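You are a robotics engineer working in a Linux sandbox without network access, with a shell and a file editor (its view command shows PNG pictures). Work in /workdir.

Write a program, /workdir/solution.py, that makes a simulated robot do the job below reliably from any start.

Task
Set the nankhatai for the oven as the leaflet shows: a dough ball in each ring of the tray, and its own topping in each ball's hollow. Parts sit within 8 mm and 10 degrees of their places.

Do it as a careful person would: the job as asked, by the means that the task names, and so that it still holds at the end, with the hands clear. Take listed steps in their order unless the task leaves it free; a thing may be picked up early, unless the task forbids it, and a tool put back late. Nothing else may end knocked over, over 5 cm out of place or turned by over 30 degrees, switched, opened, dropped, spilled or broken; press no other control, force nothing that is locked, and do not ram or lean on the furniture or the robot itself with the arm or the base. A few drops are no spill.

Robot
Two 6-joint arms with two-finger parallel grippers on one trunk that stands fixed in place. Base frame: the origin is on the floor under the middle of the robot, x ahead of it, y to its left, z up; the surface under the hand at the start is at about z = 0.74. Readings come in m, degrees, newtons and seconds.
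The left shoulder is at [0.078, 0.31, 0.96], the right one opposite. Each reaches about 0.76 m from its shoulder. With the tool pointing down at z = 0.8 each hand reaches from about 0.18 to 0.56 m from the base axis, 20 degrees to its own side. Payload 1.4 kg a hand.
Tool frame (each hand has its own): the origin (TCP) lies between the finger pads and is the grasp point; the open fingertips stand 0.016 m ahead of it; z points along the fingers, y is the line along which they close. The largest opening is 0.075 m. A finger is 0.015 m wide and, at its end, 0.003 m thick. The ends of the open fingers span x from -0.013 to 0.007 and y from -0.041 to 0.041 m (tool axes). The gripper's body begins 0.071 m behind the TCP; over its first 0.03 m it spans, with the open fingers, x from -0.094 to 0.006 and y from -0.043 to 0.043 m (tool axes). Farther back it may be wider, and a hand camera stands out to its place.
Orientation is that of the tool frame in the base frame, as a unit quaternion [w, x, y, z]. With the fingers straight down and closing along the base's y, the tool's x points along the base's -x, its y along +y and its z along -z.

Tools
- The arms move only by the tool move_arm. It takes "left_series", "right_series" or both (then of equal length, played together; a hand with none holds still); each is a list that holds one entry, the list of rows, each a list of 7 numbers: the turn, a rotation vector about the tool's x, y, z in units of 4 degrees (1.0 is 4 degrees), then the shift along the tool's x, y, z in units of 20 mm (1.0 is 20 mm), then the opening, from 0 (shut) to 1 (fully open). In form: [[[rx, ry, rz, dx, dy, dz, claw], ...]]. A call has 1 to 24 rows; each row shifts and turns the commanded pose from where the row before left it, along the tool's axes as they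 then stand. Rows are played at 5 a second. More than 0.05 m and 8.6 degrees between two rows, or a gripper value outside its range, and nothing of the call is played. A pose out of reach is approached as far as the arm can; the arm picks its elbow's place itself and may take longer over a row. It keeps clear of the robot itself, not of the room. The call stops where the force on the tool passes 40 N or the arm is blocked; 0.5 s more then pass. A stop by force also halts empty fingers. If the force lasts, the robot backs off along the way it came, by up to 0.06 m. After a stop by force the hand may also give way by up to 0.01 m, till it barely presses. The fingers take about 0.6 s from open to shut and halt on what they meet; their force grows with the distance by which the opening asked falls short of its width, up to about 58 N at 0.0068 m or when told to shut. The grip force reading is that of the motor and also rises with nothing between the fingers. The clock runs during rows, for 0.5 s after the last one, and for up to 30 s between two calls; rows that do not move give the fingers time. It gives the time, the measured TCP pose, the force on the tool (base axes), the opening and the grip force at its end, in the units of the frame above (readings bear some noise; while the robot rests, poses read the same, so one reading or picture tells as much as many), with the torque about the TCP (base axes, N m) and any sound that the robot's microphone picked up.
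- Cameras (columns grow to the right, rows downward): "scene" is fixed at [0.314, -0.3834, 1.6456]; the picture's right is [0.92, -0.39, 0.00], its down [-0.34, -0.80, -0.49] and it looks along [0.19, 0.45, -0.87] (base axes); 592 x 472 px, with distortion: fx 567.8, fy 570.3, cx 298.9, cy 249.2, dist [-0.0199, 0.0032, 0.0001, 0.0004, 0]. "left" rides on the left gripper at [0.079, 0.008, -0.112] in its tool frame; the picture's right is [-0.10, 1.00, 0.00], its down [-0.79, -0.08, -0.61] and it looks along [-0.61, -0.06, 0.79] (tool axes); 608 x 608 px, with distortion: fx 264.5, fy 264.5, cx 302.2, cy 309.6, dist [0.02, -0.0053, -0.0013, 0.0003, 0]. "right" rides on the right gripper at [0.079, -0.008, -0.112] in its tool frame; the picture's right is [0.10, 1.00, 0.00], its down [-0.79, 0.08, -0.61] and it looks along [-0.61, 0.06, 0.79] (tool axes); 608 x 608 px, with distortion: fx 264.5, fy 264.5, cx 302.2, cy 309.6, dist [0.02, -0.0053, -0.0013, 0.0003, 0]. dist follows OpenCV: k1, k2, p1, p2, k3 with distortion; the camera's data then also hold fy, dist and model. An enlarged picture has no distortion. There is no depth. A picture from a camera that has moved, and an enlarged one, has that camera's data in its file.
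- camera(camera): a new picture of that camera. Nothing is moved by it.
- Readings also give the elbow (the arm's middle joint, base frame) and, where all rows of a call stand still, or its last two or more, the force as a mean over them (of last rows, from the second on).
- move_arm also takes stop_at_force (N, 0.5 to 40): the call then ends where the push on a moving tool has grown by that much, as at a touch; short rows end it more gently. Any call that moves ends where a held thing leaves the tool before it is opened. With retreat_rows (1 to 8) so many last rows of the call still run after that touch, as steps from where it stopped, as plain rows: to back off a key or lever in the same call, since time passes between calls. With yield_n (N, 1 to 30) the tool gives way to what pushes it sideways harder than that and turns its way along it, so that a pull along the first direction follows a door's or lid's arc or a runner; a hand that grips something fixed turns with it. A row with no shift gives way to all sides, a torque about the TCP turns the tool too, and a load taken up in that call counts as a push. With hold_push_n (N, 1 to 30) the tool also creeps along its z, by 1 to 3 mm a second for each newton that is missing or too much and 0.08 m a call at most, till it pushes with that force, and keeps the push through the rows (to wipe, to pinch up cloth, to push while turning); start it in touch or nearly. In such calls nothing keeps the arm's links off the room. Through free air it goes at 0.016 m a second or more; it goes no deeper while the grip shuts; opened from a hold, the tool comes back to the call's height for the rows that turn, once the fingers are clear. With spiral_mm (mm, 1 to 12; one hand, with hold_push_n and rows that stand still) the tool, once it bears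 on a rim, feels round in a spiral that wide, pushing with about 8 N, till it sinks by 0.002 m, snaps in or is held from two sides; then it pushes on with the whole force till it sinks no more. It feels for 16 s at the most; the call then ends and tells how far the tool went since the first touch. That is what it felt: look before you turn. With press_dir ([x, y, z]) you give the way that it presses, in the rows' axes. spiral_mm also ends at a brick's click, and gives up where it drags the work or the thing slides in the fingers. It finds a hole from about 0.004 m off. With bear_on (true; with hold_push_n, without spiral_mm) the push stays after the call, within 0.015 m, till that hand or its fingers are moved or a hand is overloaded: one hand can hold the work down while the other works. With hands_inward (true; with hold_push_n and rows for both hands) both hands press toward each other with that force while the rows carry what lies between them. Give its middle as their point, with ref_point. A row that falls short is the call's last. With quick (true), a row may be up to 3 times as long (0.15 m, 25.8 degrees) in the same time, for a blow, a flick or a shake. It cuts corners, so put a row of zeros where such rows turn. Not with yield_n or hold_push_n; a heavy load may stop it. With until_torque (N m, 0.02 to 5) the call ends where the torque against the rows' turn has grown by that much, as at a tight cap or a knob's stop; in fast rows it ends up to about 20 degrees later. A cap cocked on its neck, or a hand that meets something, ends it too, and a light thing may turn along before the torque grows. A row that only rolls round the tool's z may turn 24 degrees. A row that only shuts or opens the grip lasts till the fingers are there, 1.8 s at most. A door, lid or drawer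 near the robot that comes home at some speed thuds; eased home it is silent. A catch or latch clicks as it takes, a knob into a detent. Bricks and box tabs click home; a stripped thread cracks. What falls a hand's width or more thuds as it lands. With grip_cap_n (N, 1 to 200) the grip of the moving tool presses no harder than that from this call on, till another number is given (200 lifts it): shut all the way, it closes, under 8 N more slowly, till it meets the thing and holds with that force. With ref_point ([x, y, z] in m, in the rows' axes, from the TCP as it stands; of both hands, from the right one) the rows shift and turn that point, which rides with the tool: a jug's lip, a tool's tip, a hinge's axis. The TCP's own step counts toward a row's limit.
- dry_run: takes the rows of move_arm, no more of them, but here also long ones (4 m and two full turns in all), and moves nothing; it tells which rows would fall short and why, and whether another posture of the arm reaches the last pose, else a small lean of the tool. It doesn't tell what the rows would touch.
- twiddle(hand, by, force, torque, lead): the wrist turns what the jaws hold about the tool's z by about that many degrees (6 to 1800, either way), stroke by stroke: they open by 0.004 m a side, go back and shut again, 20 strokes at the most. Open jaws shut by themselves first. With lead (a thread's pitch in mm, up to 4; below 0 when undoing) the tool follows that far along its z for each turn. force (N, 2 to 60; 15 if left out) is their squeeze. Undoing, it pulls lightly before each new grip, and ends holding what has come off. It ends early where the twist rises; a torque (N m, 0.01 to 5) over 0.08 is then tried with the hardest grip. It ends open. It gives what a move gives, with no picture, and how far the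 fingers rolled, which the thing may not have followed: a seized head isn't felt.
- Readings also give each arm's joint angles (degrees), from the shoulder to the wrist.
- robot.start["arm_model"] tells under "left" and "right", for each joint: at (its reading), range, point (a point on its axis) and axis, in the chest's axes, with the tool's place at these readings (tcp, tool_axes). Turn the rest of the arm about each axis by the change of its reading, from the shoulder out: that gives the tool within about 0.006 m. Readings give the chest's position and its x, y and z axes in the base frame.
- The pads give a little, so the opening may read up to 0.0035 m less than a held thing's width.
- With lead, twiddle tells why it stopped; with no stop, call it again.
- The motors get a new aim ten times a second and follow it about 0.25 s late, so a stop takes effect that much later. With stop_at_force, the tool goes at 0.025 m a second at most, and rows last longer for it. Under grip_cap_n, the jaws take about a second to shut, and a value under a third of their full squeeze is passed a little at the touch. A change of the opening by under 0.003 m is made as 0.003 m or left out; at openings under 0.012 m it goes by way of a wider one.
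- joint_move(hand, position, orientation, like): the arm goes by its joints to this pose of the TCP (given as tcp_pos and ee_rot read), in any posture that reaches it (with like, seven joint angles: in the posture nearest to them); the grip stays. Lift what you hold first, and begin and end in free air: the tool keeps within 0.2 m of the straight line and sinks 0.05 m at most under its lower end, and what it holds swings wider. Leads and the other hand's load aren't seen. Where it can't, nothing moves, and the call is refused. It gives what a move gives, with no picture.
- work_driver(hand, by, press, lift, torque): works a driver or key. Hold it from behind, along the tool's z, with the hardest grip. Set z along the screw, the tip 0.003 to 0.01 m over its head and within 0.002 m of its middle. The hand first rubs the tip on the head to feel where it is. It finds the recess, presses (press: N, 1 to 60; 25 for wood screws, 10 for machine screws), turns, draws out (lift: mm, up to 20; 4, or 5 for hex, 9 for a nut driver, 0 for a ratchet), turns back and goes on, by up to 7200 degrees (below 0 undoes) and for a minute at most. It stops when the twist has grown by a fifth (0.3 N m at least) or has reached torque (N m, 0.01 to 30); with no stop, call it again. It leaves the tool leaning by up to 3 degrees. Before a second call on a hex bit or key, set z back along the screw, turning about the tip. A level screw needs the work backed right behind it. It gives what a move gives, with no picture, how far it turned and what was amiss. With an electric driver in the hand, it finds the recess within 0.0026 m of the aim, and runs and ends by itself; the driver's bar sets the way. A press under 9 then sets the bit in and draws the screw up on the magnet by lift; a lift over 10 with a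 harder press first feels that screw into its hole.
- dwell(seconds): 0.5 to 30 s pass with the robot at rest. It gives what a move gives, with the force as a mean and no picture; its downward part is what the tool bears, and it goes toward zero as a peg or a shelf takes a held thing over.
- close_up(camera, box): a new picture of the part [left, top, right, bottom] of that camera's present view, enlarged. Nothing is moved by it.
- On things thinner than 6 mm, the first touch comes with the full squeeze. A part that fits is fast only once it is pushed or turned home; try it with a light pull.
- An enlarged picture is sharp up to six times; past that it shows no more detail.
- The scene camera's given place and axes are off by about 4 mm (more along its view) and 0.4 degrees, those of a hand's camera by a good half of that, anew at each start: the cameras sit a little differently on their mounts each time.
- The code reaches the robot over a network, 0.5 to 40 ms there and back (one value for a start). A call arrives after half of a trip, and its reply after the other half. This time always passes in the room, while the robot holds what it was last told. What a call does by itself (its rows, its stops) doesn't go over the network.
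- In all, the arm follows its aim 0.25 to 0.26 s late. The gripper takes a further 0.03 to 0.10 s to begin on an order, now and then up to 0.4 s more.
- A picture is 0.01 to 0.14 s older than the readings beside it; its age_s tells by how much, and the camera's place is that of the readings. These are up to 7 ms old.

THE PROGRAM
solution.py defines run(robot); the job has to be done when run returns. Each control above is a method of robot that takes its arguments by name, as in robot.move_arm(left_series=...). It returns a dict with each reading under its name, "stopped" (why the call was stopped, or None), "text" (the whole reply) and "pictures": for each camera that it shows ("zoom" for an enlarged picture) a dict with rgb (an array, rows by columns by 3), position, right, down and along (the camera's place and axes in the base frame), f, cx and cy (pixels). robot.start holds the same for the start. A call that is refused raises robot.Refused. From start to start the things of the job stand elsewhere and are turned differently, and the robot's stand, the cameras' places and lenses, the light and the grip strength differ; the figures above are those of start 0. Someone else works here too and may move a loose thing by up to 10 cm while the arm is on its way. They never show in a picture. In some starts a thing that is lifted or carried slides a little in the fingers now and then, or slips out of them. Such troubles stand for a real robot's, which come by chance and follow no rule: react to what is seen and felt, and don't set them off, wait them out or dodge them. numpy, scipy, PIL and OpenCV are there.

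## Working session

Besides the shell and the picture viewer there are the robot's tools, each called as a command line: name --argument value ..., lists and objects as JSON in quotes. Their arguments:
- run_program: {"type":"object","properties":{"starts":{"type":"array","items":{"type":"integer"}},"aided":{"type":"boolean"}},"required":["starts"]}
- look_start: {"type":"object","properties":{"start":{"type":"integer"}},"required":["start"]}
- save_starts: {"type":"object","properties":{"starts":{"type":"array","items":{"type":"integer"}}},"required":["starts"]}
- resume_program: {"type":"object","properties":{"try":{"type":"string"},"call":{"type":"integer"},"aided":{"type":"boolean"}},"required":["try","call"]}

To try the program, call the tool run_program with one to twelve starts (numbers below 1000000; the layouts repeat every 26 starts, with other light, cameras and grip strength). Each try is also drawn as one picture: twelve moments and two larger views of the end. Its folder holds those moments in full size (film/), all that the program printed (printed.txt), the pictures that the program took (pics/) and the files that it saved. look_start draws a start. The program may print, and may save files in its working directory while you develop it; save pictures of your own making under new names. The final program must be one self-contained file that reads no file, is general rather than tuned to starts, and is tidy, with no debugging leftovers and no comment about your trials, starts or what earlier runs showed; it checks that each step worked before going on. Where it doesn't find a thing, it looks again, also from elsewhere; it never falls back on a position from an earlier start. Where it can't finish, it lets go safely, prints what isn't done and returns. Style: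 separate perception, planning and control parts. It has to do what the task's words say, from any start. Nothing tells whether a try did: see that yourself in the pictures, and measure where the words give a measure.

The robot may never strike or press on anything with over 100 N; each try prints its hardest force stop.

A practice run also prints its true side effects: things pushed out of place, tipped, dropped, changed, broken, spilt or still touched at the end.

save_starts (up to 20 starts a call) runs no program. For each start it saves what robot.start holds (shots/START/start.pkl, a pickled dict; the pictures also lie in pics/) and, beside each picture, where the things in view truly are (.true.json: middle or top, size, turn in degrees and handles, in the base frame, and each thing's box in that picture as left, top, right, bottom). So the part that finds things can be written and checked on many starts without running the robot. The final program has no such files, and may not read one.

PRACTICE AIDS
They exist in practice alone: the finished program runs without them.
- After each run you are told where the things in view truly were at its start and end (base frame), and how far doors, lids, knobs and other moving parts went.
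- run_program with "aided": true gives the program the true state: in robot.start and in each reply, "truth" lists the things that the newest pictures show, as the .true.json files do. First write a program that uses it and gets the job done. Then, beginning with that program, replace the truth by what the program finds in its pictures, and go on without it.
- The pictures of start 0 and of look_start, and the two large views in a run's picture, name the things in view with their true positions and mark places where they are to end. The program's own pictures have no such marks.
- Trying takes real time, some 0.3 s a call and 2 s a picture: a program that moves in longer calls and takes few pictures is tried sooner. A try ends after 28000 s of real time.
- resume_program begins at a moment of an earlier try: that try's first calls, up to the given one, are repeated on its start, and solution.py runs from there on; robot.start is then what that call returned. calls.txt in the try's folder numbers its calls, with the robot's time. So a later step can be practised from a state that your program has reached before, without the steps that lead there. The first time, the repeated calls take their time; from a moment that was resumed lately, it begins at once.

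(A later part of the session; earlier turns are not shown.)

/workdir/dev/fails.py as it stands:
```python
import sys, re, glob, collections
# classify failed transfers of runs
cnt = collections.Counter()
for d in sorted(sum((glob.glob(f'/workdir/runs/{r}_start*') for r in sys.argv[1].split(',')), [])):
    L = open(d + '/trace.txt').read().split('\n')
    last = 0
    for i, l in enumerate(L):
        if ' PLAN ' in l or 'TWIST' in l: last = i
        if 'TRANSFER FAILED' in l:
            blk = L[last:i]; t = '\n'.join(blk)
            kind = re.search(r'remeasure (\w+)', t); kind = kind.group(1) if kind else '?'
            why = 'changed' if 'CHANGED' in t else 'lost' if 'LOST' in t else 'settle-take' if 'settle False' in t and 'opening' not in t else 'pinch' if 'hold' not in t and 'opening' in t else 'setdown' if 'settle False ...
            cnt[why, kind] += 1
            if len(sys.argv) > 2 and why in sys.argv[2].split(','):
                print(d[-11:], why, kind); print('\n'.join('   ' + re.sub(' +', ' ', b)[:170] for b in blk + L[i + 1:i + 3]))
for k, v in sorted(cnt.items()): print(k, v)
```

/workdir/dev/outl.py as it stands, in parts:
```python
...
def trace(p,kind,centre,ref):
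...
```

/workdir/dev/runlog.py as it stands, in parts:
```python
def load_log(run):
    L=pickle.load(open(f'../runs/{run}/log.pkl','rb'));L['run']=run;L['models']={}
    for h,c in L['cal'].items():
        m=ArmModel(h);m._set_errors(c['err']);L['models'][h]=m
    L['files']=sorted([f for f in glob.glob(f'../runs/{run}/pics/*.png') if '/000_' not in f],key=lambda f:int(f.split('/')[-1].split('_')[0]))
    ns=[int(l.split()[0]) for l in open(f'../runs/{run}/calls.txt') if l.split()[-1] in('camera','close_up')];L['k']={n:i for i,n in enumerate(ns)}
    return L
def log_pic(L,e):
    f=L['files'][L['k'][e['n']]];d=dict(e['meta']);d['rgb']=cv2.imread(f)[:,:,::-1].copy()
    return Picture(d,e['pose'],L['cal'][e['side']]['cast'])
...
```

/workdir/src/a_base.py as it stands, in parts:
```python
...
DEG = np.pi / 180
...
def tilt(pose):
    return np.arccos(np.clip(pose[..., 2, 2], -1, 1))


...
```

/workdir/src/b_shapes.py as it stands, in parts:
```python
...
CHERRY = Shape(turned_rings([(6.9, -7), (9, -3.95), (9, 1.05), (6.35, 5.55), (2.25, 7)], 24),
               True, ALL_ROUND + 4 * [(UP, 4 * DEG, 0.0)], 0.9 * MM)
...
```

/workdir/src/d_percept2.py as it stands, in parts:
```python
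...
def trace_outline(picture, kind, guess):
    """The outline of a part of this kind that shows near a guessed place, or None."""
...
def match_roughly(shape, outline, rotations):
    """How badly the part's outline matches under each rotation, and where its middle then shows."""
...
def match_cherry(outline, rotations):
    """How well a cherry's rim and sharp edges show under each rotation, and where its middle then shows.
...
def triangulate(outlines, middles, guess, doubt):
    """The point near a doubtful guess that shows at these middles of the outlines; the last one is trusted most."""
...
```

```bash
cd /workdir && sh() { dev/show.sh "$@"; }; cat dev/show.sh; dev/show.sh 030_start66 385 460 190; echo; dev/show.sh 030_start71 440 600 190
```

```text
#!/bin/bash
# show.sh RUN from to [width]
awk -v a=$2 -v b=$3 '$2 ~ /s]$/ {n=substr($1,2)+0; if (n>=a && n<=b) print}' /workdir/runs/$1/trace.txt | sed 's/  */ /g; s/\[ /[/g; s/^\[\([0-9]*\) [0-9]*s\]/\1/' | cut -c1-${4:-150}
391 inspect almond [416.0 -259.7 744.5] t180 yaw119 9,17 | err [0.6 -0.2 0.5] true t180 dyaw 0 
391 PLAN almond right w13.8 gap6.0 y120 p-43 r-0 r0.40 -> ring None [330.0 60.0 751.7] t87 yaw-30 y86 p49 r5 drop 0.8 risk 5.34 1.8s
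394 remeasure almond [-1.0 -0.4 0.1] ok | err [-0.3 -0.6 0.6] true t180 dyaw 0
396 settle False calls 2 miss [0.8 0.8 10.7] rot [-1.3 -0.3 0.4] elbow 119 F [-5.3, -1.8, 15.2]
397 TRANSFER FAILED
404 inspect almond [415.7 -258.7 744.5] t180 yaw119 8,18 | err [0.4 0.7 0.5] true t180 dyaw 0 
404 PLAN almond right w13.8 gap9.0 y121 p-44 r-1 r0.48 -> ring None [510.0 -210.0 759.7] t87 yaw165 y24 p49 r-3 drop 0.8 risk 5.62 1.8s
407 remeasure almond [-1.1 -1.1 0.4] ok | err [-0.7 -0.3 0.9] true t180 dyaw 0
409 settle False calls 2 miss [0.6 2.0 9.5] rot [-0.8 0.3 0.6] elbow 121 F [-2.5, 0.3, 12.3]
410 TRANSFER FAILED
439 observe: gone [] new ['almo(438,270,757)0.78']
439 survey False [[191.0, 191.0], [230.0, 229.0]] pist(502,-41)0.99 almo(607,-122)0.98 pist(603,-62)0.97 almo(435,-87)0.97 pist(563,-162)0.94 cher(643,-198)0.85 cher(461,-148)0.83 cher(443,-
446 inspect almond [416.2 -259.0 744.5] t180 yaw119 8,28 | err [0.9 0.4 0.5] true t180 dyaw 0 
446 PLAN almond left w13.8 gap6.0 y-66 p48 r-5 r0.88 -> ring None [510.0 450.0 759.3] t89 yaw41 y132 p-41 r19 drop 3.9 risk 4.26 1.9s
446 FREEING ('right', 'w13.8', 'y-60 p3 r0', 'r0.10', '[390.0 -270.0 744.5] t180 yaw94', 'risk 0.17')
448 remeasure almond [-0.7 0.1 0.3] ok | err [0.1 0.5 0.8] true t180 dyaw 0
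450 settle True calls 2 miss [0.6 -0.1 -0.3] rot [0.1 -0.1 -0.2] elbow 107 F [-2.3, 0.1, 0.8]
451 opening 12.3 -> 13.3 calls 1 0.9s grip 2.5
452 hold [0.3 0.0 0.2] [-0.4 -0.2 2.2] ok w13.3/2.5N t180 | err [-0.1 -0.2 -0.1] true t177 dyaw 1
456 hold [-0.0 0.0 -0.0] [-0.0 -0.0 -0.1] ok w13.3/2.6N t179 | err [0.9 -0.6 0.1] true t177 dyaw 1
457 settle True calls 1 miss [0.9 -2.2 0.3] rot [-0.2 -0.2 -0.3] elbow 119 F [-2.5, 0.2, 0.9]
458 opening 20.8 -> 21.3 calls 1 1.0s grip 0.0

440 hold [0.0 0.0 0.0] [0.0 -0.0 0.0] ok w22.6/4.0N t100 | err [-0.4 -0.1 0.2] true t100 dyaw -0
442 settle True calls 2 miss [-0.2 1.8 0.3] rot [0.7 0.1 -0.2] elbow 108 F [-1.3, -2.2, 1.5]
443 opening 30.4 -> 30.7 calls 1 1.0s grip 0.0
449 inspect almond [329.9 -247.2 744.5] t180 yaw170 13 | err [0.7 -0.3 0.5] true t180 dyaw 0 
449 PLAN almond right w23.4 gap6.0 y81 p-44 r-0 r0.39 -> ring None [330.0 -90.0 747.3] t88 yaw-166 y104 p48 r7 drop 5.4 risk 4.93 1.7s
451 remeasure almond [-0.3 0.3 0.6] ok | err [0.4 -0.0 1.0] true t180 dyaw 0
453 settle False calls 2 miss [-0.6 -0.6 8.2] rot [-0.1 0.4 -0.0] elbow 100 F [-2.2, -1.2, 8.0]
454 TRANSFER FAILED
459 inspect almond [329.8 -247.3 744.5] t180 yaw171 14 | err [0.6 -0.4 0.5] true t180 dyaw 1 
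459 PLAN almond right w23.4 gap9.0 y82 p-43 r1 r0.37 -> ring None [540.0 -180.0 755.3] t89 yaw114 y24 p48 r6 drop 4.5 risk 4.78 2.3s
461 remeasure almond [-0.1 0.5 0.7] ok | err [0.5 0.1 1.2] true t180 dyaw 1
463 settle False calls 2 miss [-0.0 -0.3 8.7] rot [-0.6 0.5 0.4] elbow 101 F [-2.9, -1.4, 7.9]
464 TRANSFER FAILED
490 observe: gone [] new ['almo(624,-341,751)0.60', 'almo(655,-320,751)0.58']
490 survey False [[192.0, 192.0], [229.0, 229.0]] almo(462,-121)0.97 pist(613,-94)0.96 pist(503,-95)0.95 pist(569,-313)0.94 almo(627,-275)0.87 cher(614,-184)0.85 cher(470,-215)0.83 cher(511,
497 inspect almond [328.7 -246.8 744.5] t180 yaw170 9,18 | err [-0.4 0.1 0.5] true t180 dyaw 0 
497 PLAN almond left w23.4 gap6.0 y-103 p50 r-3 r0.83 -> ring None [480.0 390.0 755.3] t86 yaw5 y98 p-44 r-10 drop 5.5 risk 4.43 1.8s
497 FREEING None
501 remeasure almond [0.4 -0.1 -0.2] ok | err [0.0 -0.1 0.2] true t180 dyaw 0
505 settle True calls 4 miss [0.6 0.6 0.0] rot [0.6 -0.5 0.5] elbow 60 F [-2.8, 4.5, 1.3]
506 opening 21.9 -> 22.6 calls 1 1.0s grip 3.7
507 hold [0.3 -0.0 -0.3] [0.1 -1.1 0.2] ok w22.6/3.7N t179 | err [0.5 -0.2 -1.1] true t179 dyaw 1
509 slip stop
511 anchor [-0.0 -0.1 0.1 -0.1 -0.0 -0.0] [0.2 0.0 0.4] droop [-0.0 -0.3 0.5 -0.1 0.0 -0.0]
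513 no outline almond [451.7 323.4 810.5]
513 hold LOST [0.0 0.0 0.0] [0.0 0.0 0.0] w22.0/0.1N t119 | err [-10.6 445.1 58.5] true t0 dyaw -166
515 no outline almond [452.3 323.4 815.9]
515 hold LOST [0.0 0.0 0.0] [0.0 0.0 0.0] w22.0/0.0N t119 | err [-10.0 445.1 63.9] true t0 dyaw -166
518 opening 30.4 -> 29.9 calls 1 0.9s grip 0.1
519 TRANSFER FAILED
523 no outline almond [328.7 -246.8 744.5]
524 observe: gone ['almo(329,-247,744)0.96'] new ['almo(400,-208,744)0.98']
524 inspect almond [328.7 -246.8 744.5] GONE | err [-69.4 -38.9 0.5] true t180 dyaw -115
529 inspect almond [399.4 -208.1 744.5] t180 yaw-75 20 | err [1.3 -0.4 0.5] true t180 dyaw 0 
529 PLAN almond left w13.8 gap3.0 y-77 p49 r-1 r0.62 -> ring None [300.0 360.0 751.6] t85 yaw52 y-67 p-45 r6 drop 0.8 risk 4.70 1.9s
533 remeasure almond [-0.9 0.7 -0.3] ok | err [0.4 0.3 0.1] true t180 dyaw 0
537 settle True calls 4 miss [0.2 -0.3 1.0] rot [0.3 -0.4 -0.0] elbow 75 F [-2.6, 3.5, 1.6]
538 opening 12.4 -> 13.0 calls 1 1.0s grip 3.1
539 hold [0.5 0.1 -0.0] [1.3 -3.0 2.3] ok w13.0/3.1N t177 | err [0.0 1.5 -0.9] true t176 dyaw -0
543 hold [0.0 -0.1 0.0] [-0.1 -0.2 -0.2] ok w13.0/2.5N t124 | err [-0.1 0.2 0.8] true t124 dyaw -0
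546 hold [0.0 -0.0 -0.0] [-0.2 -0.1 -0.2] ok w13.0/2.6N t88 | err [0.2 -0.5 1.1] true t89 dyaw 5
547 settle True calls 1 miss [0.6 0.1 0.4] rot [-0.2 -0.4 0.2] elbow 111 F [-1.9, 0.8, 2.5]
548 opening 20.8 -> 20.9 calls 1 1.0s grip 0.1
551 no outline almond [300.6 360.1 752.8]
552 observe: gone ['almo(301,360,753)0.98'] new ['almo(286,373,744)0.94']
552 inspect almond [300.6 360.1 752.8] GONE | err [14.4 -12.0 8.8] true t180 dyaw 17
557 inspect almond [286.3 372.1 744.5] t180 yaw14 15 | err [0.1 0.0 0.5] true t180 dyaw -1 
557 PLAN almond left w23.4 gap3.0 y-77 p-41 r0 r0.48 -> ring None [360.0 510.0 748.5] t90 yaw-171 y99 p48 r24 drop 6.9 risk 4.29 2.1s
560 remeasure almond [0.3 0.2 0.2] ok | err [0.4 0.2 0.7] true t180 dyaw -1
562 settle False calls 2 miss [0.0 -0.7 4.8] rot [0.4 0.6 -0.6] elbow 125 F [-2.5, 0.6, 8.2]
563 TRANSFER FAILED
568 inspect almond [286.0 373.0 744.5] t180 yaw14 18 | err [-0.2 1.0 0.5] true t180 dyaw -0 
568 PLAN almond left w23.4 gap6.0 y-76 p-40 r0 r0.37 -> ring None [540.0 300.0 755.6] t89 yaw110 y20 p51 r12 drop 4.5 risk 4.29 2.1s
570 remeasure almond [0.6 -1.2 0.1] ok | err [0.4 -0.2 0.6] true t180 dyaw -0
578 settle False calls 8 miss [-0.3 0.5 2.8] rot [0.4 0.2 -0.5] elbow 125 F [-1.2, 0.8, 9.4]
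579 TRANSFER FAILED
```

```bash
cd /workdir && cat > dev/t_pitch.py <<'EOF'
import sys, re, glob
rows = []
for d in sorted(glob.glob('/workdir/runs/0[23]*_start*')):
    try: L = open(d + '/trace.txt').read().split('\n')
    except Exception: continue
    for i, l in enumerate(L):
        m = re.search(r'PLAN (\w+) (\w+) w([\d.]+) gap([\d.]+) y(-?\d+) p(-?\d+) r(-?\d+)', l)
        if not m: continue
        if any('FREEING (' in x or 'TWIST' in x for x in L[i + 1:i + 3]): continue
        pos = re.search(r'inspect \w+ \[([^\]]*)\]', L[i - 1])
        for x in L[i + 1:i + 6]:
            s = re.search(r'settle (\w+) calls (\d+) miss \[([^\]]*)\].* F \[([^\]]*)\]', x)
            if s:
                rows.append((int(m[6]), int(m[7]), int(m[5]), m[1][:4], m[2], float(m[3]) + 2 * float(m[4]), s[1], int(s[2]), float(s[3].split()[2]), float(s[4].split(',')[2]), pos and ' '.join(pos[1].split()), d[-11:], l.split()[0]))
                break
            if 'PLAN' in x or 'FAILED' in x: break
lo, hi = map(float, sys.argv[1:3])
for r in sorted(rows):
    if lo <= r[0] <= hi and (len(sys.argv) < 4 or r[9] > float(sys.argv[3])): print(*r)
print(len(rows))
EOF
python dev/t_pitch.py -60 -30
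```

```text
-45 -16 81 cher left 27.0 False 8 2.9 6.3 507.2 271.6 765.4 023_start11 [753
-45 -3 113 pist left 38.2 True 1 -0.8 1.8 None 023_start11 [1234
-45 0 -82 cher right 26.8 False 3 3.6 3.9 479.3 -209.8 755.0 030_start57 [712
-45 2 143 pist left 32.2 False 8 7.2 14.1 496.4 438.2 753.6 026_start19 [1014
-44 -1 121 almo right 31.8 False 2 9.5 12.3 415.7 -258.7 744.5 030_start66 [404
-44 -1 126 almo right 35.4 False 8 9.4 24.6 379.3 -154.7 744.5 026_start23 [1939
-44 0 -92 pist left 20.4 False 2 10.2 7.2 293.3 201.5 745.0 030_start55 [890
-44 0 81 almo right 35.4 False 2 8.2 8.0 329.9 -247.2 744.5 030_start71 [449
-43 -2 137 pist left 32.2 False 8 3.3 5.5 507.7 452.3 753.4 026_start19 [947
-43 0 -88 almo right 19.8 False 8 6.0 27.0 374.3 -70.5 744.5 026_start23 [1664
-43 0 -88 almo right 25.8 False 1 6.5 12.4 373.8 -70.6 744.5 026_start23 [1720
-43 0 120 almo right 25.8 False 2 10.7 15.2 416.0 -259.7 744.5 030_start66 [391
-43 0 126 cher right 35.8 False 2 6.9 5.7 485.2 -224.7 755.0 030_start57 [565
-43 0 146 pist left 23.4 True 1 0.5 1.1 464.0 441.1 753.0 030_start55 [928
-43 1 82 almo right 41.4 False 2 8.7 7.9 329.8 -247.3 744.5 030_start71 [459
-43 2 -52 pist left 38.2 False 8 9.6 19.8 276.5 522.2 742.7 026_start19 [1249
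-43 2 63 almo left 29.4 False 2 9.3 9.1 292.1 258.6 744.5 030_start75 [442
-43 3 -89 almo right 25.8 False 8 6.9 30.3 373.8 -69.8 744.6 026_start23 [1729
-42 1 -94 pist right 29.4 False 8 7.2 20.2 367.3 -127.9 745.0 026_start13 [536
-42 1 -88 almo right 22.8 False 8 5.3 22.0 373.9 -70.6 744.5 026_start23 [1646
-42 1 83 pist left 20.6 False 8 7.4 16.5 312.2 313.4 745.2 /026_start3 [963
-41 -1 -110 pist right 26.2 True 1 0.4 2.0 610.4 126.0 762.5 /023_start6 [1116
-41 0 -96 pist left 23.4 False 2 3.8 5.0 293.0 200.3 745.0 030_start55 [840
-41 0 -95 pist left 23.4 False 2 4.2 4.3 294.6 200.3 745.0 030_start55 [851
-41 0 -77 almo left 29.4 False 2 4.8 8.2 286.3 372.1 744.5 030_start71 [557
-41 0 59 almo left 41.4 False 3 3.7 5.2 292.5 258.9 744.5 030_start75 [452
-40 -3 61 almo left 35.4 False 3 3.1 5.3 292.3 258.6 744.5 030_start75 [395
-40 -1 58 almo left 32.4 False 2 3.6 3.8 293.0 258.1 744.5 030_start75 [406
-40 0 -101 cher right 27.0 False 8 2.7 13.7 359.6 -151.6 749.2 026_start11 [515
-40 0 -97 cher right 35.8 False 8 4.2 12.8 396.5 -97.2 747.0 026_start11 [580
-40 0 -90 cher right 27.0 True 2 0.8 2.8 359.7 -88.8 747.0 026_start11 [744
-40 0 -76 almo left 35.4 False 8 2.8 9.4 286.0 373.0 744.5 030_start71 [568
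-40 0 -22 cher right 29.8 False 2 8.7 4.6 360.8 -116.9 747.0 030_start73 [721
-40 0 120 cher right 30.0 False 6 3.3 5.6 485.6 -225.0 755.0 030_start57 [604
-40 2 -106 pist left 23.6 False 8 3.5 6.1 517.1 458.2 753.3 026_start19 [909
-39 -6 96 cher right 35.8 False 2 3.1 4.6 303.9 -209.1 748.5 030_start66 [667
-39 0 -95 pist left 23.4 True 3 0.5 1.4 294.0 199.8 745.0 030_start55 [901
-39 0 -76 almo left 29.4 True 2 -0.2 2.0 286.1 371.7 744.5 030_start71 [612
-39 0 -17 pist right 17.4 True 2 0.9 2.4 289.3 -109.5 745.0 /026_start3 [876
-38 0 -158 almo left 31.8 False 8 1.6 3.3 519.7 -46.4 752.5 /021_start6 [334
-38 0 -101 cher right 30.0 True 2 -1.0 4.0 359.7 -151.0 749.2 026_start11 [534
-37 1 -65 pist left 38.2 True 7 1.3 2.7 None 023_start11 [1217
-37 1 60 almo left 32.4 True 1 -0.5 1.3 291.9 257.7 744.5 030_start75 [463
-36 -15 91 cher left 30.0 True 3 -1.4 1.7 480.1 483.8 757.0 030_start69 [624
-36 -11 67 cher left 30.0 True 1 0.2 1.0 506.9 270.1 765.4 023_start11 [771
-36 -2 -157 almo left 22.8 True 1 0.5 1.5 518.9 -46.4 752.5 /023_start6 [408
-36 0 5 pist right 23.4 True 3 0.0 1.9 284.8 -26.0 745.0 /026_start3 [851
-36 2 -93 pist left 38.2 True 2 0.3 1.1 299.0 354.9 745.9 023_start18 [737
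-35 -8 -105 cher right 29.8 True 1 0.0 1.6 360.1 -180.7 749.1 023_start11 [553
-35 0 -82 cher right 30.0 True 1 0.3 1.2 327.7 -149.9 748.3 030_start73 [1129
-35 0 49 almo left 32.4 True 3 -0.4 1.5 614.1 325.6 762.5 030_start75 [645
-35 0 98 cher right 35.8 True 1 -0.2 1.1 505.4 -303.5 755.0 /023_start7 [542
-33 -2 -159 almo left 25.8 True 1 -0.2 1.2 519.0 -46.2 752.5 /026_start6 [403
-33 0 129 rose left 59.4 True 1 1.4 0.7 536.9 451.8 756.5 026_start19 [192
-33 6 89 cher right 29.8 True 2 -0.1 1.3 303.8 -209.0 748.5 030_start66 [704
-32 -2 81 pist left 38.2 True 3 0.9 0.8 358.5 0.1 745.8 030_start71 [1337
-32 0 -157 pist left 29.4 True 5 -0.5 1.3 474.2 -35.8 753.0 026_start13 [715
-32 0 0 almo right 41.4 True 2 0.2 1.6 214.9 -12.5 744.5 /026_start3 [539
-32 0 151 rose left 59.4 True 2 0.2 1.6 535.0 597.9 756.5 020_start48 [487
-31 -3 20 pist left 32.2 True 1 0.7 1.9 281.8 -79.1 745.6 /023_start7 [901
-31 0 60 pist left 29.4 True 1 -0.2 1.0 359.5 -149.4 745.0 030_start69 [828
-31 1 63 almo left 31.8 True 2 -1.3 2.2 343.5 60.1 744.5 /021_start2 [533
-30 3 75 pist left 38.2 True 1 -0.4 0.9 351.4 3.1 745.8 /026_start7 [811
963
```

```bash
cd /workdir && python dev/t_pitch.py -30 60 3 | cut -c1-120; echo; python dev/t_pitch.py 47 60 | awk '{print $1, $7}' | sort | uniq -c; python dev/fails.py 030 setdown | grep -E 'settle|start|PLAN' | cut -c1-190
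```

```text
33 -1 128 pist left 38.2 True 7 1.4 4.6 275.7 523.8 745.8 026_start19 [1308
42 0 -75 almo left 41.4 True 1 -1.2 3.4 329.6 -121.3 744.5 /026_start3 [563
47 1 4 almo right 35.4 True 3 -1.3 4.3 424.5 -161.9 744.6 /023_start1 [357
48 0 28 almo right 41.4 True 4 -0.2 3.7 502.5 -223.5 752.5 030_start61 [474
49 -2 18 pist right 17.6 True 3 -0.7 4.5 376.0 -65.4 745.2 /026_start3 [898
49 -1 84 pist right 17.4 True 2 -1.1 5.5 367.1 -127.3 745.0 026_start13 [553
49 -1 93 almo right 22.8 True 4 -0.7 3.8 382.7 -174.3 744.5 026_start23 [1859
963

     14 47 True
     22 48 True
      2 49 False
     15 49 True
     19 50 True
      2 51 True
      1 963 
030_start57 setdown cherry
   [751 1446s] PLAN cherry left w17.8 gap6.0 y68 p48 r-7 r0.35 -> ring 4 [ 534.0 122.4 765.0] t0 yaw-90 y97 p-44 r-0 drop 4.0 risk 0.61 0.9s
   [755 1458s] settle True calls 1 miss [ 0.1 -0.4 -0.3] rot [-0.3 -0.0 0.2] elbow 142 F [-2.3, 1.1, 0.9]
   [766 1474s] settle False calls 2 miss [ 4.0 -0.0 6.1] rot [-0.8 -1.3 0.0] elbow 82 F [-4.0, -0.5, 4.1]
   [772 1482s] settle False calls 2 miss [ 3.0 -0.2 3.8] rot [-0.5 -0.8 0.1] elbow 81 F [-3.7, 0.1, 2.6]
   [778 1489s] settle False calls 2 miss [ 3.1 -0.1 5.6] rot [-0.1 -1.1 0.0] elbow 82 F [-4.8, 0.4, 3.0]
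   [785 1498s] settle False calls 3 miss [ 2.3 -0.3 4.8] rot [-0.2 -0.3 0.2] elbow 82 F [-4.2, 0.6, 2.7]
   [790 1507s] settle True calls 1 miss [ 0.5 -0.2 0.9] rot [ 0.2 0.5 -0.0] elbow 141 F [-1.9, 1.3, 1.0]
   [801 1527s] PLAN cherry left w18.0 gap9.0 y66 p46 r-0 r0.16 -> ring 4 [ 534.0 122.4 765.0] t0 yaw-90 y90 p-42 r-0 drop 4.8 risk 0.51 0.8s
030_start61 setdown cherry
   [530 968s] PLAN cherry right w17.8 gap9.0 y78 p31 r6 r0.18 -> ring None [ 300.0 -240.0 748.5] t15 yaw130 y-56 p-41 r1 drop 0.9 risk 1.85 1.3s
   [533 975s] settle True calls 1 miss [-0.4 -0.6 -0.1] rot [-0.1 0.4 0.3] elbow 139 F [-2.1, 0.5, 1.2]
   [543 990s] settle False calls 3 miss [-0.6 0.0 3.6] rot [-0.1 0.4 0.0] elbow 111 F [-2.9, 0.5, 3.4]
   [549 997s] settle False calls 2 miss [ 0.7 -0.2 3.1] rot [-0.1 -0.1 0.1] elbow 111 F [-2.6, -0.1, 4.2]
   [555 1004s] settle False calls 2 miss [-0.1 -0.2 3.4] rot [-0.0 0.1 0.0] elbow 111 F [-1.8, 0.6, 4.0]
   [561 1011s] settle False calls 2 miss [ 0.2 0.1 3.7] rot [-0.0 0.4 -0.1] elbow 110 F [-2.2, 0.9, 3.8]
   [567 1022s] settle True calls 1 miss [ 0.5 -0.5 0.4] rot [-0.1 -0.1 0.4] elbow 139 F [-1.0, 0.4, 1.4]
   [579 1045s] PLAN cherry right w17.8 gap9.0 y78 p36 r8 r0.17 -> ring None [ 330.0 -300.0 749.2] t24 yaw-143 y27 p-26 r-1 drop 0.8 risk 1.86 2.0s
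030_start65 setdown pistachio
   [539 995s] PLAN pistachio left w11.4 gap9.0 y-95 p48 r-1 r0.22 -> ring None [ 330.0 180.0 750.1] t89 yaw-126 y-105 p-43 r0 drop 0.8 risk 5.10 2.6s
   [546 1016s] settle True calls 3 miss [-1.0 0.4 -0.2] rot [ 0.0 -0.1 0.0] elbow 91 F [-2.7, 3.0, 2.1]
   [557 1033s] settle False calls 2 miss [-0.9 0.7 5.1] rot [ 1.1 0.3 -0.5] elbow 98 F [-2.1, 3.0, 4.7]
   [563 1040s] settle False calls 2 miss [-0.5 0.5 4.4] rot [ 0.9 0.3 -0.4] elbow 98 F [-2.3, 1.8, 5.3]
   [570 1049s] settle False calls 3 miss [-1.3 1.3 3.7] rot [ 0.5 0.3 0.0] elbow 98 F [-2.2, 2.6, 3.9]
   [577 1058s] settle False calls 3 miss [-0.4 0.4 3.5] rot [ 0.4 0.3 -0.0] elbow 98 F [-2.1, 2.1, 4.6]
   [582 1066s] settle True calls 1 miss [ 0.5 -0.5 0.5] rot [ 0.5 -0.6 0.1] elbow 91 F [-2.8, 3.0, 1.3]
   [591 1082s] PLAN pistachio right w11.4 gap6.0 y-96 p-41 r1 r0.25 -> ring None [ 480.0 -330.0 750.1] t89 yaw-5 y-82 p50 r6 drop 0.8 risk 5.02 2.1s
030_start71 setdown rose
   [219 422s] PLAN rose left w41.4 gap9.0 y-89 p-13 r-0 r0.07 -> ring 4 [ 539.6 77.5 752.5] t0 yaw-180 y90 p-13 r-0 drop 0.8 risk 0.13 2.0s
   [222 432s] settle True calls 1 miss [-0.9 0.1 0.2] rot [-0.2 -0.0 -0.0] elbow 63 F [-2.3, 0.0, 1.0]
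   [234 454s] settle False calls 2 miss [ 1.9 0.9 4.0] rot [-0.0 -0.2 0.3] elbow 54 F [-3.3, 1.0, 0.8]
   [240 462s] settle False calls 2 miss [ 1.0 -1.0 3.6] rot [-0.4 -0.2 0.3] elbow 54 F [-4.2, 1.3, 0.2]
   [252 477s] settle False calls 4 miss [-3.1 0.8 -1.4] rot [ 0.1 -0.1 -0.0] elbow 66 F [-1.1, 0.0, 0.5]
   [262 495s] settle True calls 4 miss [-1.6 -0.4 1.5] rot [-0.7 -0.2 0.3] elbow 64 F [-2.9, -0.4, 1.3]
   [269 506s] PLAN rose left w41.4 gap9.0 y133 p-20 r0 r0.08 -> ring 4 [ 539.6 77.5 752.5] t0 yaw-45 y90 p-20 r0 drop 0.8 risk 0.14 2.0s
030_start71 setdown almond
   [682 1303s] PLAN almond right w23.4 gap6.0 y91 p46 r-0 r0.45 -> ring 2 [609.6 -7.4 762.5] t0 yaw-90 y0 p46 r-0 drop 3.0 risk 0.71 2.6s
   [686 1316s] settle True calls 2 miss [-0.1 0.4 -0.4] rot [ 0.5 0.1 0.0] elbow 101 F [-3.0, 0.9, 0.8]
   [698 1334s] settle False calls 2 miss [ 0.8 1.1 4.8] rot [ 0.4 -0.2 0.0] elbow 66 F [-3.1, -2.9, 2.6]
   [705 1343s] settle False calls 3 miss [ 1.8 0.5 5.0] rot [ 0.7 -0.2 0.1] elbow 67 F [-3.6, -3.1, 2.2]
   [713 1353s] settle False calls 4 miss [ 1.6 2.1 4.4] rot [ 0.2 -0.5 0.0] elbow 66 F [-4.2, -2.3, 0.1]
   [719 1360s] settle False calls 2 miss [ 2.3 0.5 4.6] rot [ 0.0 -0.9 -0.3] elbow 65 F [-3.8, -2.6, 1.0]
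   [726 1372s] settle True calls 3 miss [ 1.0 0.3 0.7] rot [-0.2 -0.7 0.1] elbow 101 F [-2.5, 0.0, 1.9]
   [733 1384s] PLAN almond right w23.4 gap6.0 y91 p41 r-0 r0.49 -> ring 2 [609.6 -7.4 762.5] t0 yaw-90 y0 p41 r-0 drop 3.0 risk 0.77 2.2s
030_start71 setdown cherry
   [957 1812s] PLAN cherry right w18.0 gap9.0 y-15 p47 r0 r0.18 -> ring 3 [ 539.8 162.2 765.0] t0 yaw60 y45 p47 r0 drop 3.0 risk 0.52 0.8s
   [963 1825s] settle True calls 4 miss [-0.5 -0.7 -0.1] rot [-0.5 -0.2 -0.3] elbow 126 F [-0.9, -1.4, 1.7]
   [978 1847s] settle False calls 6 miss [ 1.6 2.7 3.1] rot [ 0.4 -0.3 -0.2] elbow 51 F [-4.2, -3.8, 1.2]
   [985 1856s] settle False calls 3 miss [ 1.9 1.8 5.7] rot [ 0.5 -0.4 0.0] elbow 52 F [-3.9, -4.7, 0.5]
   [992 1864s] settle False calls 3 miss [ 0.9 1.3 4.3] rot [ 0.3 -0.3 0.2] elbow 52 F [-5.5, -5.5, 1.4]
   [998 1871s] settle False calls 2 miss [ 1.1 1.6 6.8] rot [ 0.3 -0.5 -0.1] elbow 57 F [-8.6, -7.6, 2.5]
   [1003 1879s] settle True calls 1 miss [ 0.3 0.2 -0.4] rot [ 0.5 0.1 0.1] elbow 126 F [-3.0, 0.0, 1.9]
   [1010 1890s] PLAN cherry right w17.8 gap6.0 y-37 p50 r0 r0.24 -> ring 3 [ 539.8 162.2 765.0] t0 yaw75 y38 p50 r0 drop 2.9 risk 0.54 0.7s
('settle-take', 'almond') 12
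('settle-take', 'cardamom') 4
('settle-take', 'cherry') 9
('settle-take', 'cocoa') 6
('settle-take', 'pistachio') 5
('settle-take', 'rose') 2
```

```bash
cd /workdir && cat dev/t_hold.py; cat dev/common.py 2>/dev/null | head -60; ls dev
```

```text
exec(open('common.py').read());exec(open('runlog.py').read())
ims=[]
def draw(L,e,size=256):
    pic=log_pic(L,e);im=pic.rgb.astype(np.uint8).copy();o=trace_outline(pic,e['kind'],e['guess'])
    im=np.clip(im*1.3,0,255).astype(np.uint8)
    if o:
        for p in pic.project(apply(o.plane,np.column_stack([o.points,0*o.points[:,0]]))): cv2.circle(im,(int(p[0]),int(p[1])),2,(0,255,0),-1)
    if e.get('fits'):
        P=pic.project(apply(e['fits'][-1]['pose'],SHAPES[e['kind']].corners));cv2.polylines(im,[cv2.convexHull(P.astype(np.int32))],True,(0,255,255),1)
    F=pic.project(apply(e['tool'],finger_points(e['opening']))).reshape(4,-1,2)
    for f in F[[0,2]]: cv2.polylines(im,[f.astype(np.int32)],False,(255,0,255),1)
    im=cv2.resize(im,(size,size),interpolation=cv2.INTER_AREA);cv2.putText(im,str(e['n']),(3,14),0,0.5,(255,255,255),1);return im
for a in sys.argv[1:]:
    run,ns=a.split(':');L=load_log(run)
    for n in ns.split(','): ims.append(draw(L,[e for e in L['outl'] if e['n']==int(n)][0],320))
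while len(ims)%4: ims.append(0*ims[0])
save('a',np.vstack([np.hstack(ims[k:k+4]) for k in range(0,len(ims),4)]))
import sys,pickle,json,time,glob
sys.path.insert(0,'/workdir/dev')
exec(''.join(open(f).read() for f in sorted(glob.glob('/workdir/src/*.py'))))
from util import loadpic,save,scat
np.set_printoptions(precision=1,suppress=True,linewidth=220,floatmode='fixed',sign=' ')
ak.py
bench26.pkl
bench_collect.py
brief.sh
cal1.pkl
cal10.pkl
cal2.pkl
calb1.pkl
calb18.pkl
col1.py
col2.py
common.py
dark.pkl
data.py
exp1.py
exp10.py
exp11.py
exp2.py
exp3.py
exp4.py
exp5.py
exp6.py
exp7.py
exp8.py
exp9.py
exp_grip.py
exp_short.py
fails.py
fine.py
fit1.py
fit2.py
fit3.py
fit4.py
fit5.py
fit6.py
fitshape.py
fric.py
kin.py
lin.pkl
look3.py
outl.py
pnp.py
reach.py
runlog.py
show.sh
t5.py
t5b.py
t5c.py
t_bench.py
t_body.py
t_cher.py
t_dark.py
t_dry.py
t_fit.py
t_grip.py
t_grips.py
t_grips2.py
t_grips3.py
t_grips4.py
t_grips5.py
t_grips6.py
t_hold.py
t_hold2.py
t_inst.py
t_moves.py
t_outl.py
t_over.py
t_pinch.py
t_pitch.py
t_plan.py
t_refit.py
t_rings.py
t_short.py
t_sight.py
t_snap.py
t_spot.py
t_spot2.py
t_steps.py
t_surv.py
t_tmp.py
t_trayv.py
t_truth.py
terrain_old.txt
tips.py
tips2.py
tr_all.py
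trace.py
traced.pkl
traygeo.py
util.py
v1.py
v2.py
v3.py
v4.py
v5.py
v6.py
```

```bash
cd /workdir/dev && cat runlog.py; cat > t_rem.py <<'EOF'
exec(open('common.py').read());exec(open('runlog.py').read())
rows=[]
for d in sorted(glob.glob('/workdir/runs/030_start*')):
    run=d.split('/')[-1]; L=load_log(run)
    for e in L['outl']:
        if e['kind']!='cherry' or e['held'] or not e.get('fits'): continue
        f=e['fits'][0]
        if f['count']!=1 or 'doubt' not in f or e['opening']>0.07: continue
        pic=log_pic(L,e); o=trace_outline(pic,'cherry',e['guess'])
        g=f['guess']; s,m=match_cherry(o,g[None,:3,:3]); c,mr=match_roughly(CHERRY,o,g[None,:3,:3])
        tt=[t for t in e['truth'] if 'cherry' in t['name']]
        pose=triangulate([o],m,g,f['doubt']); pr=triangulate([o],mr,g,f['doubt'])
        rows.append((s[0],run[-2:],e['n'],round(tilt(g)/DEG),round(np.arctan2(-e['tool'][2,0],-e['tool'][2,2])/DEG),len(o.points),round(c[0],2),(pose-g[:3,3])*1000,(pr-g[:3,3])*1000))
for r in sorted(rows,key=lambda r:r[0]): print('%.2f'%r[0],*r[1:])
EOF
python t_rem.py
```

```text
def load_log(run):
    L=pickle.load(open(f'../runs/{run}/log.pkl','rb'));L['run']=run;L['models']={}
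    for h,c in L['cal'].items():
        m=ArmModel(h);m._set_errors(c['err']);L['models'][h]=m
    L['files']=sorted([f for f in glob.glob(f'../runs/{run}/pics/*.png') if '/000_' not in f],key=lambda f:int(f.split('/')[-1].split('_')[0]))
    ns=[int(l.split()[0]) for l in open(f'../runs/{run}/calls.txt') if l.split()[-1] in('camera','close_up')];L['k']={n:i for i,n in enumerate(ns)}
    return L
def log_pic(L,e):
    f=L['files'][L['k'][e['n']]];d=dict(e['meta']);d['rgb']=cv2.imread(f)[:,:,::-1].copy()
    return Picture(d,e['pose'],L['cal'][e['side']]['cast'])
def log_view(L,e): return TableView(log_pic(L,e),L['models'][e['side']].mount,e['opening'],e['load'])
def stitched(V,W):
    im=np.zeros(TABLE.shape+(3,),np.float32);w=np.zeros(TABLE.shape)+1e-9
    for v in V:
        P=v.grid.points(BOARD_Z);k=v.shows(P)/length(P-v.eye)**8;im[v.window]+=v.picture.sample(P)*k[...,None];w[v.window]+=k
    im=(im/w[...,None]).astype(np.uint8).copy();P=TABLE.points(TABLE_Z)
    for b in W.boards+[(W.tray,TRAY_SIZE)]: im[abs(inside_plate(*b,P))<0.0006]=(0,255,255)
    im[W.clutter&~morph(W.clutter,'narrow',2*MM)]=(255,0,255)
    for p in W.parts: c=TABLE.cells(p.centre);cv2.circle(im,(int(c[1]),int(c[0])),24 if p.shape is BALL else 13,(255,255,255),1)
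    for v in V: c=TABLE.cells(v.eye);cv2.circle(im,(int(c[1]),int(c[0])),5,(0,255,0),-1)
    return im[::-1,::-1]
0.02 73 1101 180 48 90 2.51 [-0.4  0.4 -1.5] [-0.2  0.4 -1.3]
0.02 69 527 159 31 87 4.02 [ 1.0  0.2 -0.5] [ 1.8 -0.4  0.1]
0.03 69 536 159 37 86 4.24 [ 0.6 -0.7  1.5] [ 1.4 -0.4  1.3]
0.06 73 735 180 49 89 2.51 [-0.8  0.1 -1.5] [-0.8  0.1 -1.5]
0.08 57 559 176 46 87 2.47 [ 1.6 -0.6  5.1] [ 1.4 -0.4  4.3]
0.08 73 715 180 48 89 2.77 [-0.3  1.1 -2.7] [-0.2  1.3 -2.7]
0.09 57 727 180 50 90 2.5 [ 0.4  0.7 -1.1] [ 0.4  0.7 -1.1]
0.09 73 1077 180 49 90 2.54 [-0.5  0.5 -1.6] [-0.5  0.5 -1.5]
0.10 57 639 180 50 88 2.66 [-0.9  0.1 -2.4] [-1.0  0.2 -2.4]
0.11 57 678 180 49 90 2.75 [ 1.0  1.3 -1.9] [ 1.1  1.1 -1.3]
0.11 66 661 122 -37 90 2.26 [-1.6  0.6  0.5] [-1.4  0.4  0.5]
0.12 57 485 0 35 90 2.8 [ 0.5 -1.1  1.8] [ 0.5 -1.0  1.6]
0.14 73 621 180 50 90 2.46 [-0.7  0.4 -1.9] [-0.4  0.3 -1.5]
0.15 73 770 180 49 86 2.87 [-1.2  0.1 -3.3] [-1.0  0.2 -3.1]
0.17 73 609 180 50 90 2.33 [ 0.2  0.6 -1.9] [ 0.4  0.6 -1.7]
0.22 73 1089 180 48 90 2.59 [-1.1  0.1 -1.4] [-0.7  0.3 -1.4]
0.22 73 548 164 38 90 3.38 [-0.8 -0.3 -0.0] [-1.4 -0.9  0.7]
0.23 61 600 0 -29 90 2.52 [ 0.8 -0.8  0.0] [-0.3 -0.4 -0.0]
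0.29 73 723 180 -39 86 2.49 [ 0.6  0.8  0.0] [-0.3  1.1  0.1]
0.30 69 572 159 1 90 1.22 [ 1.5  0.2  0.1] [ 1.6 -0.5  0.4]
0.35 60 597 91 41 90 2.06 [-0.1  0.4  0.6] [-0.2  0.8  1.4]
0.37 69 627 91 -35 90 1.5 [ 0.8 -0.5  0.2] [ 1.6 -0.6  0.5]
0.37 73 536 164 36 90 3.31 [-0.6  0.0 -0.3] [-1.4 -0.3 -0.2]
0.54 75 772 0 40 90 1.53 [ 0.1  0.2 -0.2] [ 0.1  0.2 -0.2]
0.54 75 798 0 35 90 1.65 [-0.2 -0.2 -0.1] [-0.1 -0.3  0.1]
0.56 66 707 117 -33 90 0.51 [-0.6 -0.5  0.1] [-0.6 -0.5  0.1]
0.57 61 665 0 43 90 1.52 [ 0.2 -0.1  0.5] [ 0.2 -0.1  0.5]
0.58 73 1131 120 -34 90 0.65 [ 2.3 -2.1  0.1] [ 2.1 -2.3  0.1]
0.61 71 1012 0 50 90 1.22 [-0.2 -0.2 -0.3] [-0.1 -0.0 -0.3]
0.61 57 516 160 46 88 1.33 [ 0.1 -1.1 -1.1] [ 0.1 -0.9 -0.9]
0.62 69 659 0 32 90 1.3 [ 0.9  1.3  0.5] [ 0.9  1.1  0.7]
0.63 61 582 87 36 90 1.33 [ 0.1 -0.3 -0.5] [ 0.1 -0.1 -0.1]
0.64 53 808 0 29 90 1.04 [ 0.0 -2.0 -1.1] [ 0.0 -1.8 -0.9]
0.64 71 896 0 28 90 1.49 [-0.2  0.1 -0.2] [-0.2  0.1 -0.2]
0.65 66 669 117 -39 90 0.48 [-0.8 -0.7  0.0] [-0.6 -0.6  0.0]
0.66 60 621 91 42 90 1.71 [-0.2  0.1  0.1] [-0.2  0.1  0.1]
0.67 61 506 161 39 88 0.81 [-1.0  0.0 -0.5] [-1.0  0.1 -0.3]
0.68 65 513 0 37 90 1.57 [-0.5 -0.2 -0.3] [-0.4 -0.3 -0.1]
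0.68 69 598 160 47 90 1.06 [ 0.8  0.2  0.2] [ 0.8  0.1  0.4]
0.70 66 876 0 44 90 1.46 [-0.5 -0.7  0.2] [-0.4 -0.5  0.2]
0.71 52 640 0 35 90 1.52 [ 0.2  1.4 -0.9] [ 0.3  1.3 -0.7]
0.72 71 926 0 37 90 1.55 [-0.5  0.2 -0.8] [-0.4  0.2 -0.6]
0.72 61 532 87 31 90 1.3 [ 0.2 -0.0 -0.0] [ 0.2  0.2  0.3]
0.73 57 754 91 47 90 1.88 [ 0.0 -0.3 -0.7] [ 0.2 -0.3 -0.5]
0.74 73 687 0 36 90 1.33 [ 0.0  1.4 -0.7] [ 0.1  1.6 -0.7]
0.74 66 846 0 39 90 1.13 [-0.4  0.5 -1.2] [-0.2  0.6 -1.0]
0.76 73 1151 0 48 90 1.36 [-0.1  1.1 -1.3] [-0.1  1.2 -1.3]
0.76 66 758 0 36 90 1.17 [ 0.0  0.9 -1.0] [ 0.2  0.8 -0.7]
0.76 55 512 0 34 90 1.27 [-0.2  0.3 -0.0] [-0.2  0.8  0.3]
0.76 55 586 0 44 90 1.09 [ 0.4  0.3 -0.3] [ 0.3  0.4 -0.6]
0.77 52 709 0 48 90 1.55 [-0.6  1.7 -0.5] [-0.7  1.9 -0.5]
0.77 66 812 0 35 90 1.22 [-0.5  0.3 -0.9] [-0.4  0.2 -0.6]
0.77 71 959 0 46 90 1.17 [-0.2  0.3 -0.6] [-0.2  0.3 -0.6]
0.77 60 652 0 29 90 0.82 [ 0.3  0.3  0.4] [ 0.5  0.4  0.5]
0.77 61 633 0 28 90 1.2 [-0.2  0.2 -0.3] [ 0.0  0.2 -0.2]
0.78 53 839 0 41 90 1.32 [ 0.6 -0.2  0.4] [ 0.2 -0.0  0.2]
0.79 55 547 0 48 90 1.76 [ 0.2 -0.1 -0.3] [ 0.4 -0.4 -1.1]
0.79 69 686 0 43 90 0.78 [-0.1 -0.0 -0.1] [-0.3  0.1 -0.1]
0.79 55 555 0 47 87 1.14 [ 0.3 -0.1  0.1] [ 0.1 -0.1 -0.1]
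0.82 73 1112 180 43 90 0.78 [ 0.8  1.5 -0.8] [ 1.0  1.6 -0.8]
0.83 65 440 0 35 90 1.63 [ 0.3  0.6 -0.0] [ 0.4  0.8  0.2]
0.84 73 583 164 -14 90 0.88 [ 0.9 -0.3  0.1] [ 0.6 -0.1  0.1]
0.84 66 773 0 39 90 1.14 [-0.2  0.3 -0.7] [ 0.0  0.4 -0.5]
0.85 66 730 0 35 88 1.44 [ 0.3  0.4  0.7] [ 0.1  0.4  0.7]
0.86 60 564 0 38 90 1.39 [-0.2  0.1  0.2] [-0.6  0.2  0.2]
0.86 52 678 0 22 90 1.49 [ 1.1  0.1  0.0] [ 1.2 -0.3  0.4]
0.88 65 471 0 43 90 1.75 [-0.3  0.0 -0.2] [-0.3  0.1 -0.0]
0.91 75 836 0 19 90 1.15 [-0.2 -0.3  0.3] [-0.4 -0.5  0.4]
0.93 75 826 0 14 90 1.22 [ 0.2 -0.1  0.1] [-0.0 -0.3  0.2]
0.95 53 876 0 50 90 0.91 [ 1.1 -1.5 -1.6] [ 0.7 -1.3 -1.8]
1.00 66 824 0 5 90 1.66 [ 0.2  0.2 -0.0] [ 0.6  0.1  0.2]
1.04 57 652 0 31 89 1.95 [ 0.6 -0.1  0.1] [ 0.5  0.2  0.5]
1.05 66 637 120 30 90 1.34 [ 0.0  0.7  0.1] [ 0.4  1.3  0.8]
1.13 57 606 180 -39 90 1.73 [ 0.2  1.4 -0.1] [ 0.4  1.4 -0.1]
1.14 57 803 88 45 90 1.94 [-0.6  0.1 -0.5] [-0.8  0.3 -0.2]
1.17 57 621 180 -9 90 1.53 [ 0.2  0.1 -0.0] [ 0.2  0.1 -0.0]
1.18 57 568 180 -42 90 1.72 [-0.0  0.7 -0.1] [ 0.2  1.0 -0.1]
1.18 57 714 180 -44 90 2.36 [ 0.7 -1.1 -0.2] [ 0.5 -0.3 -0.0]
1.28 73 660 0 -20 90 2.35 [ 0.7  0.7 -0.1] [ 0.6  1.1 -0.2]
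```

```bash
cd /workdir/dev && python t_hold.py 030_start73:1101,735,715,548 030_start69:527,536 030_start57:559,727,639,485 030_start66:661 030_start61:600
```

```text
(no output)
```

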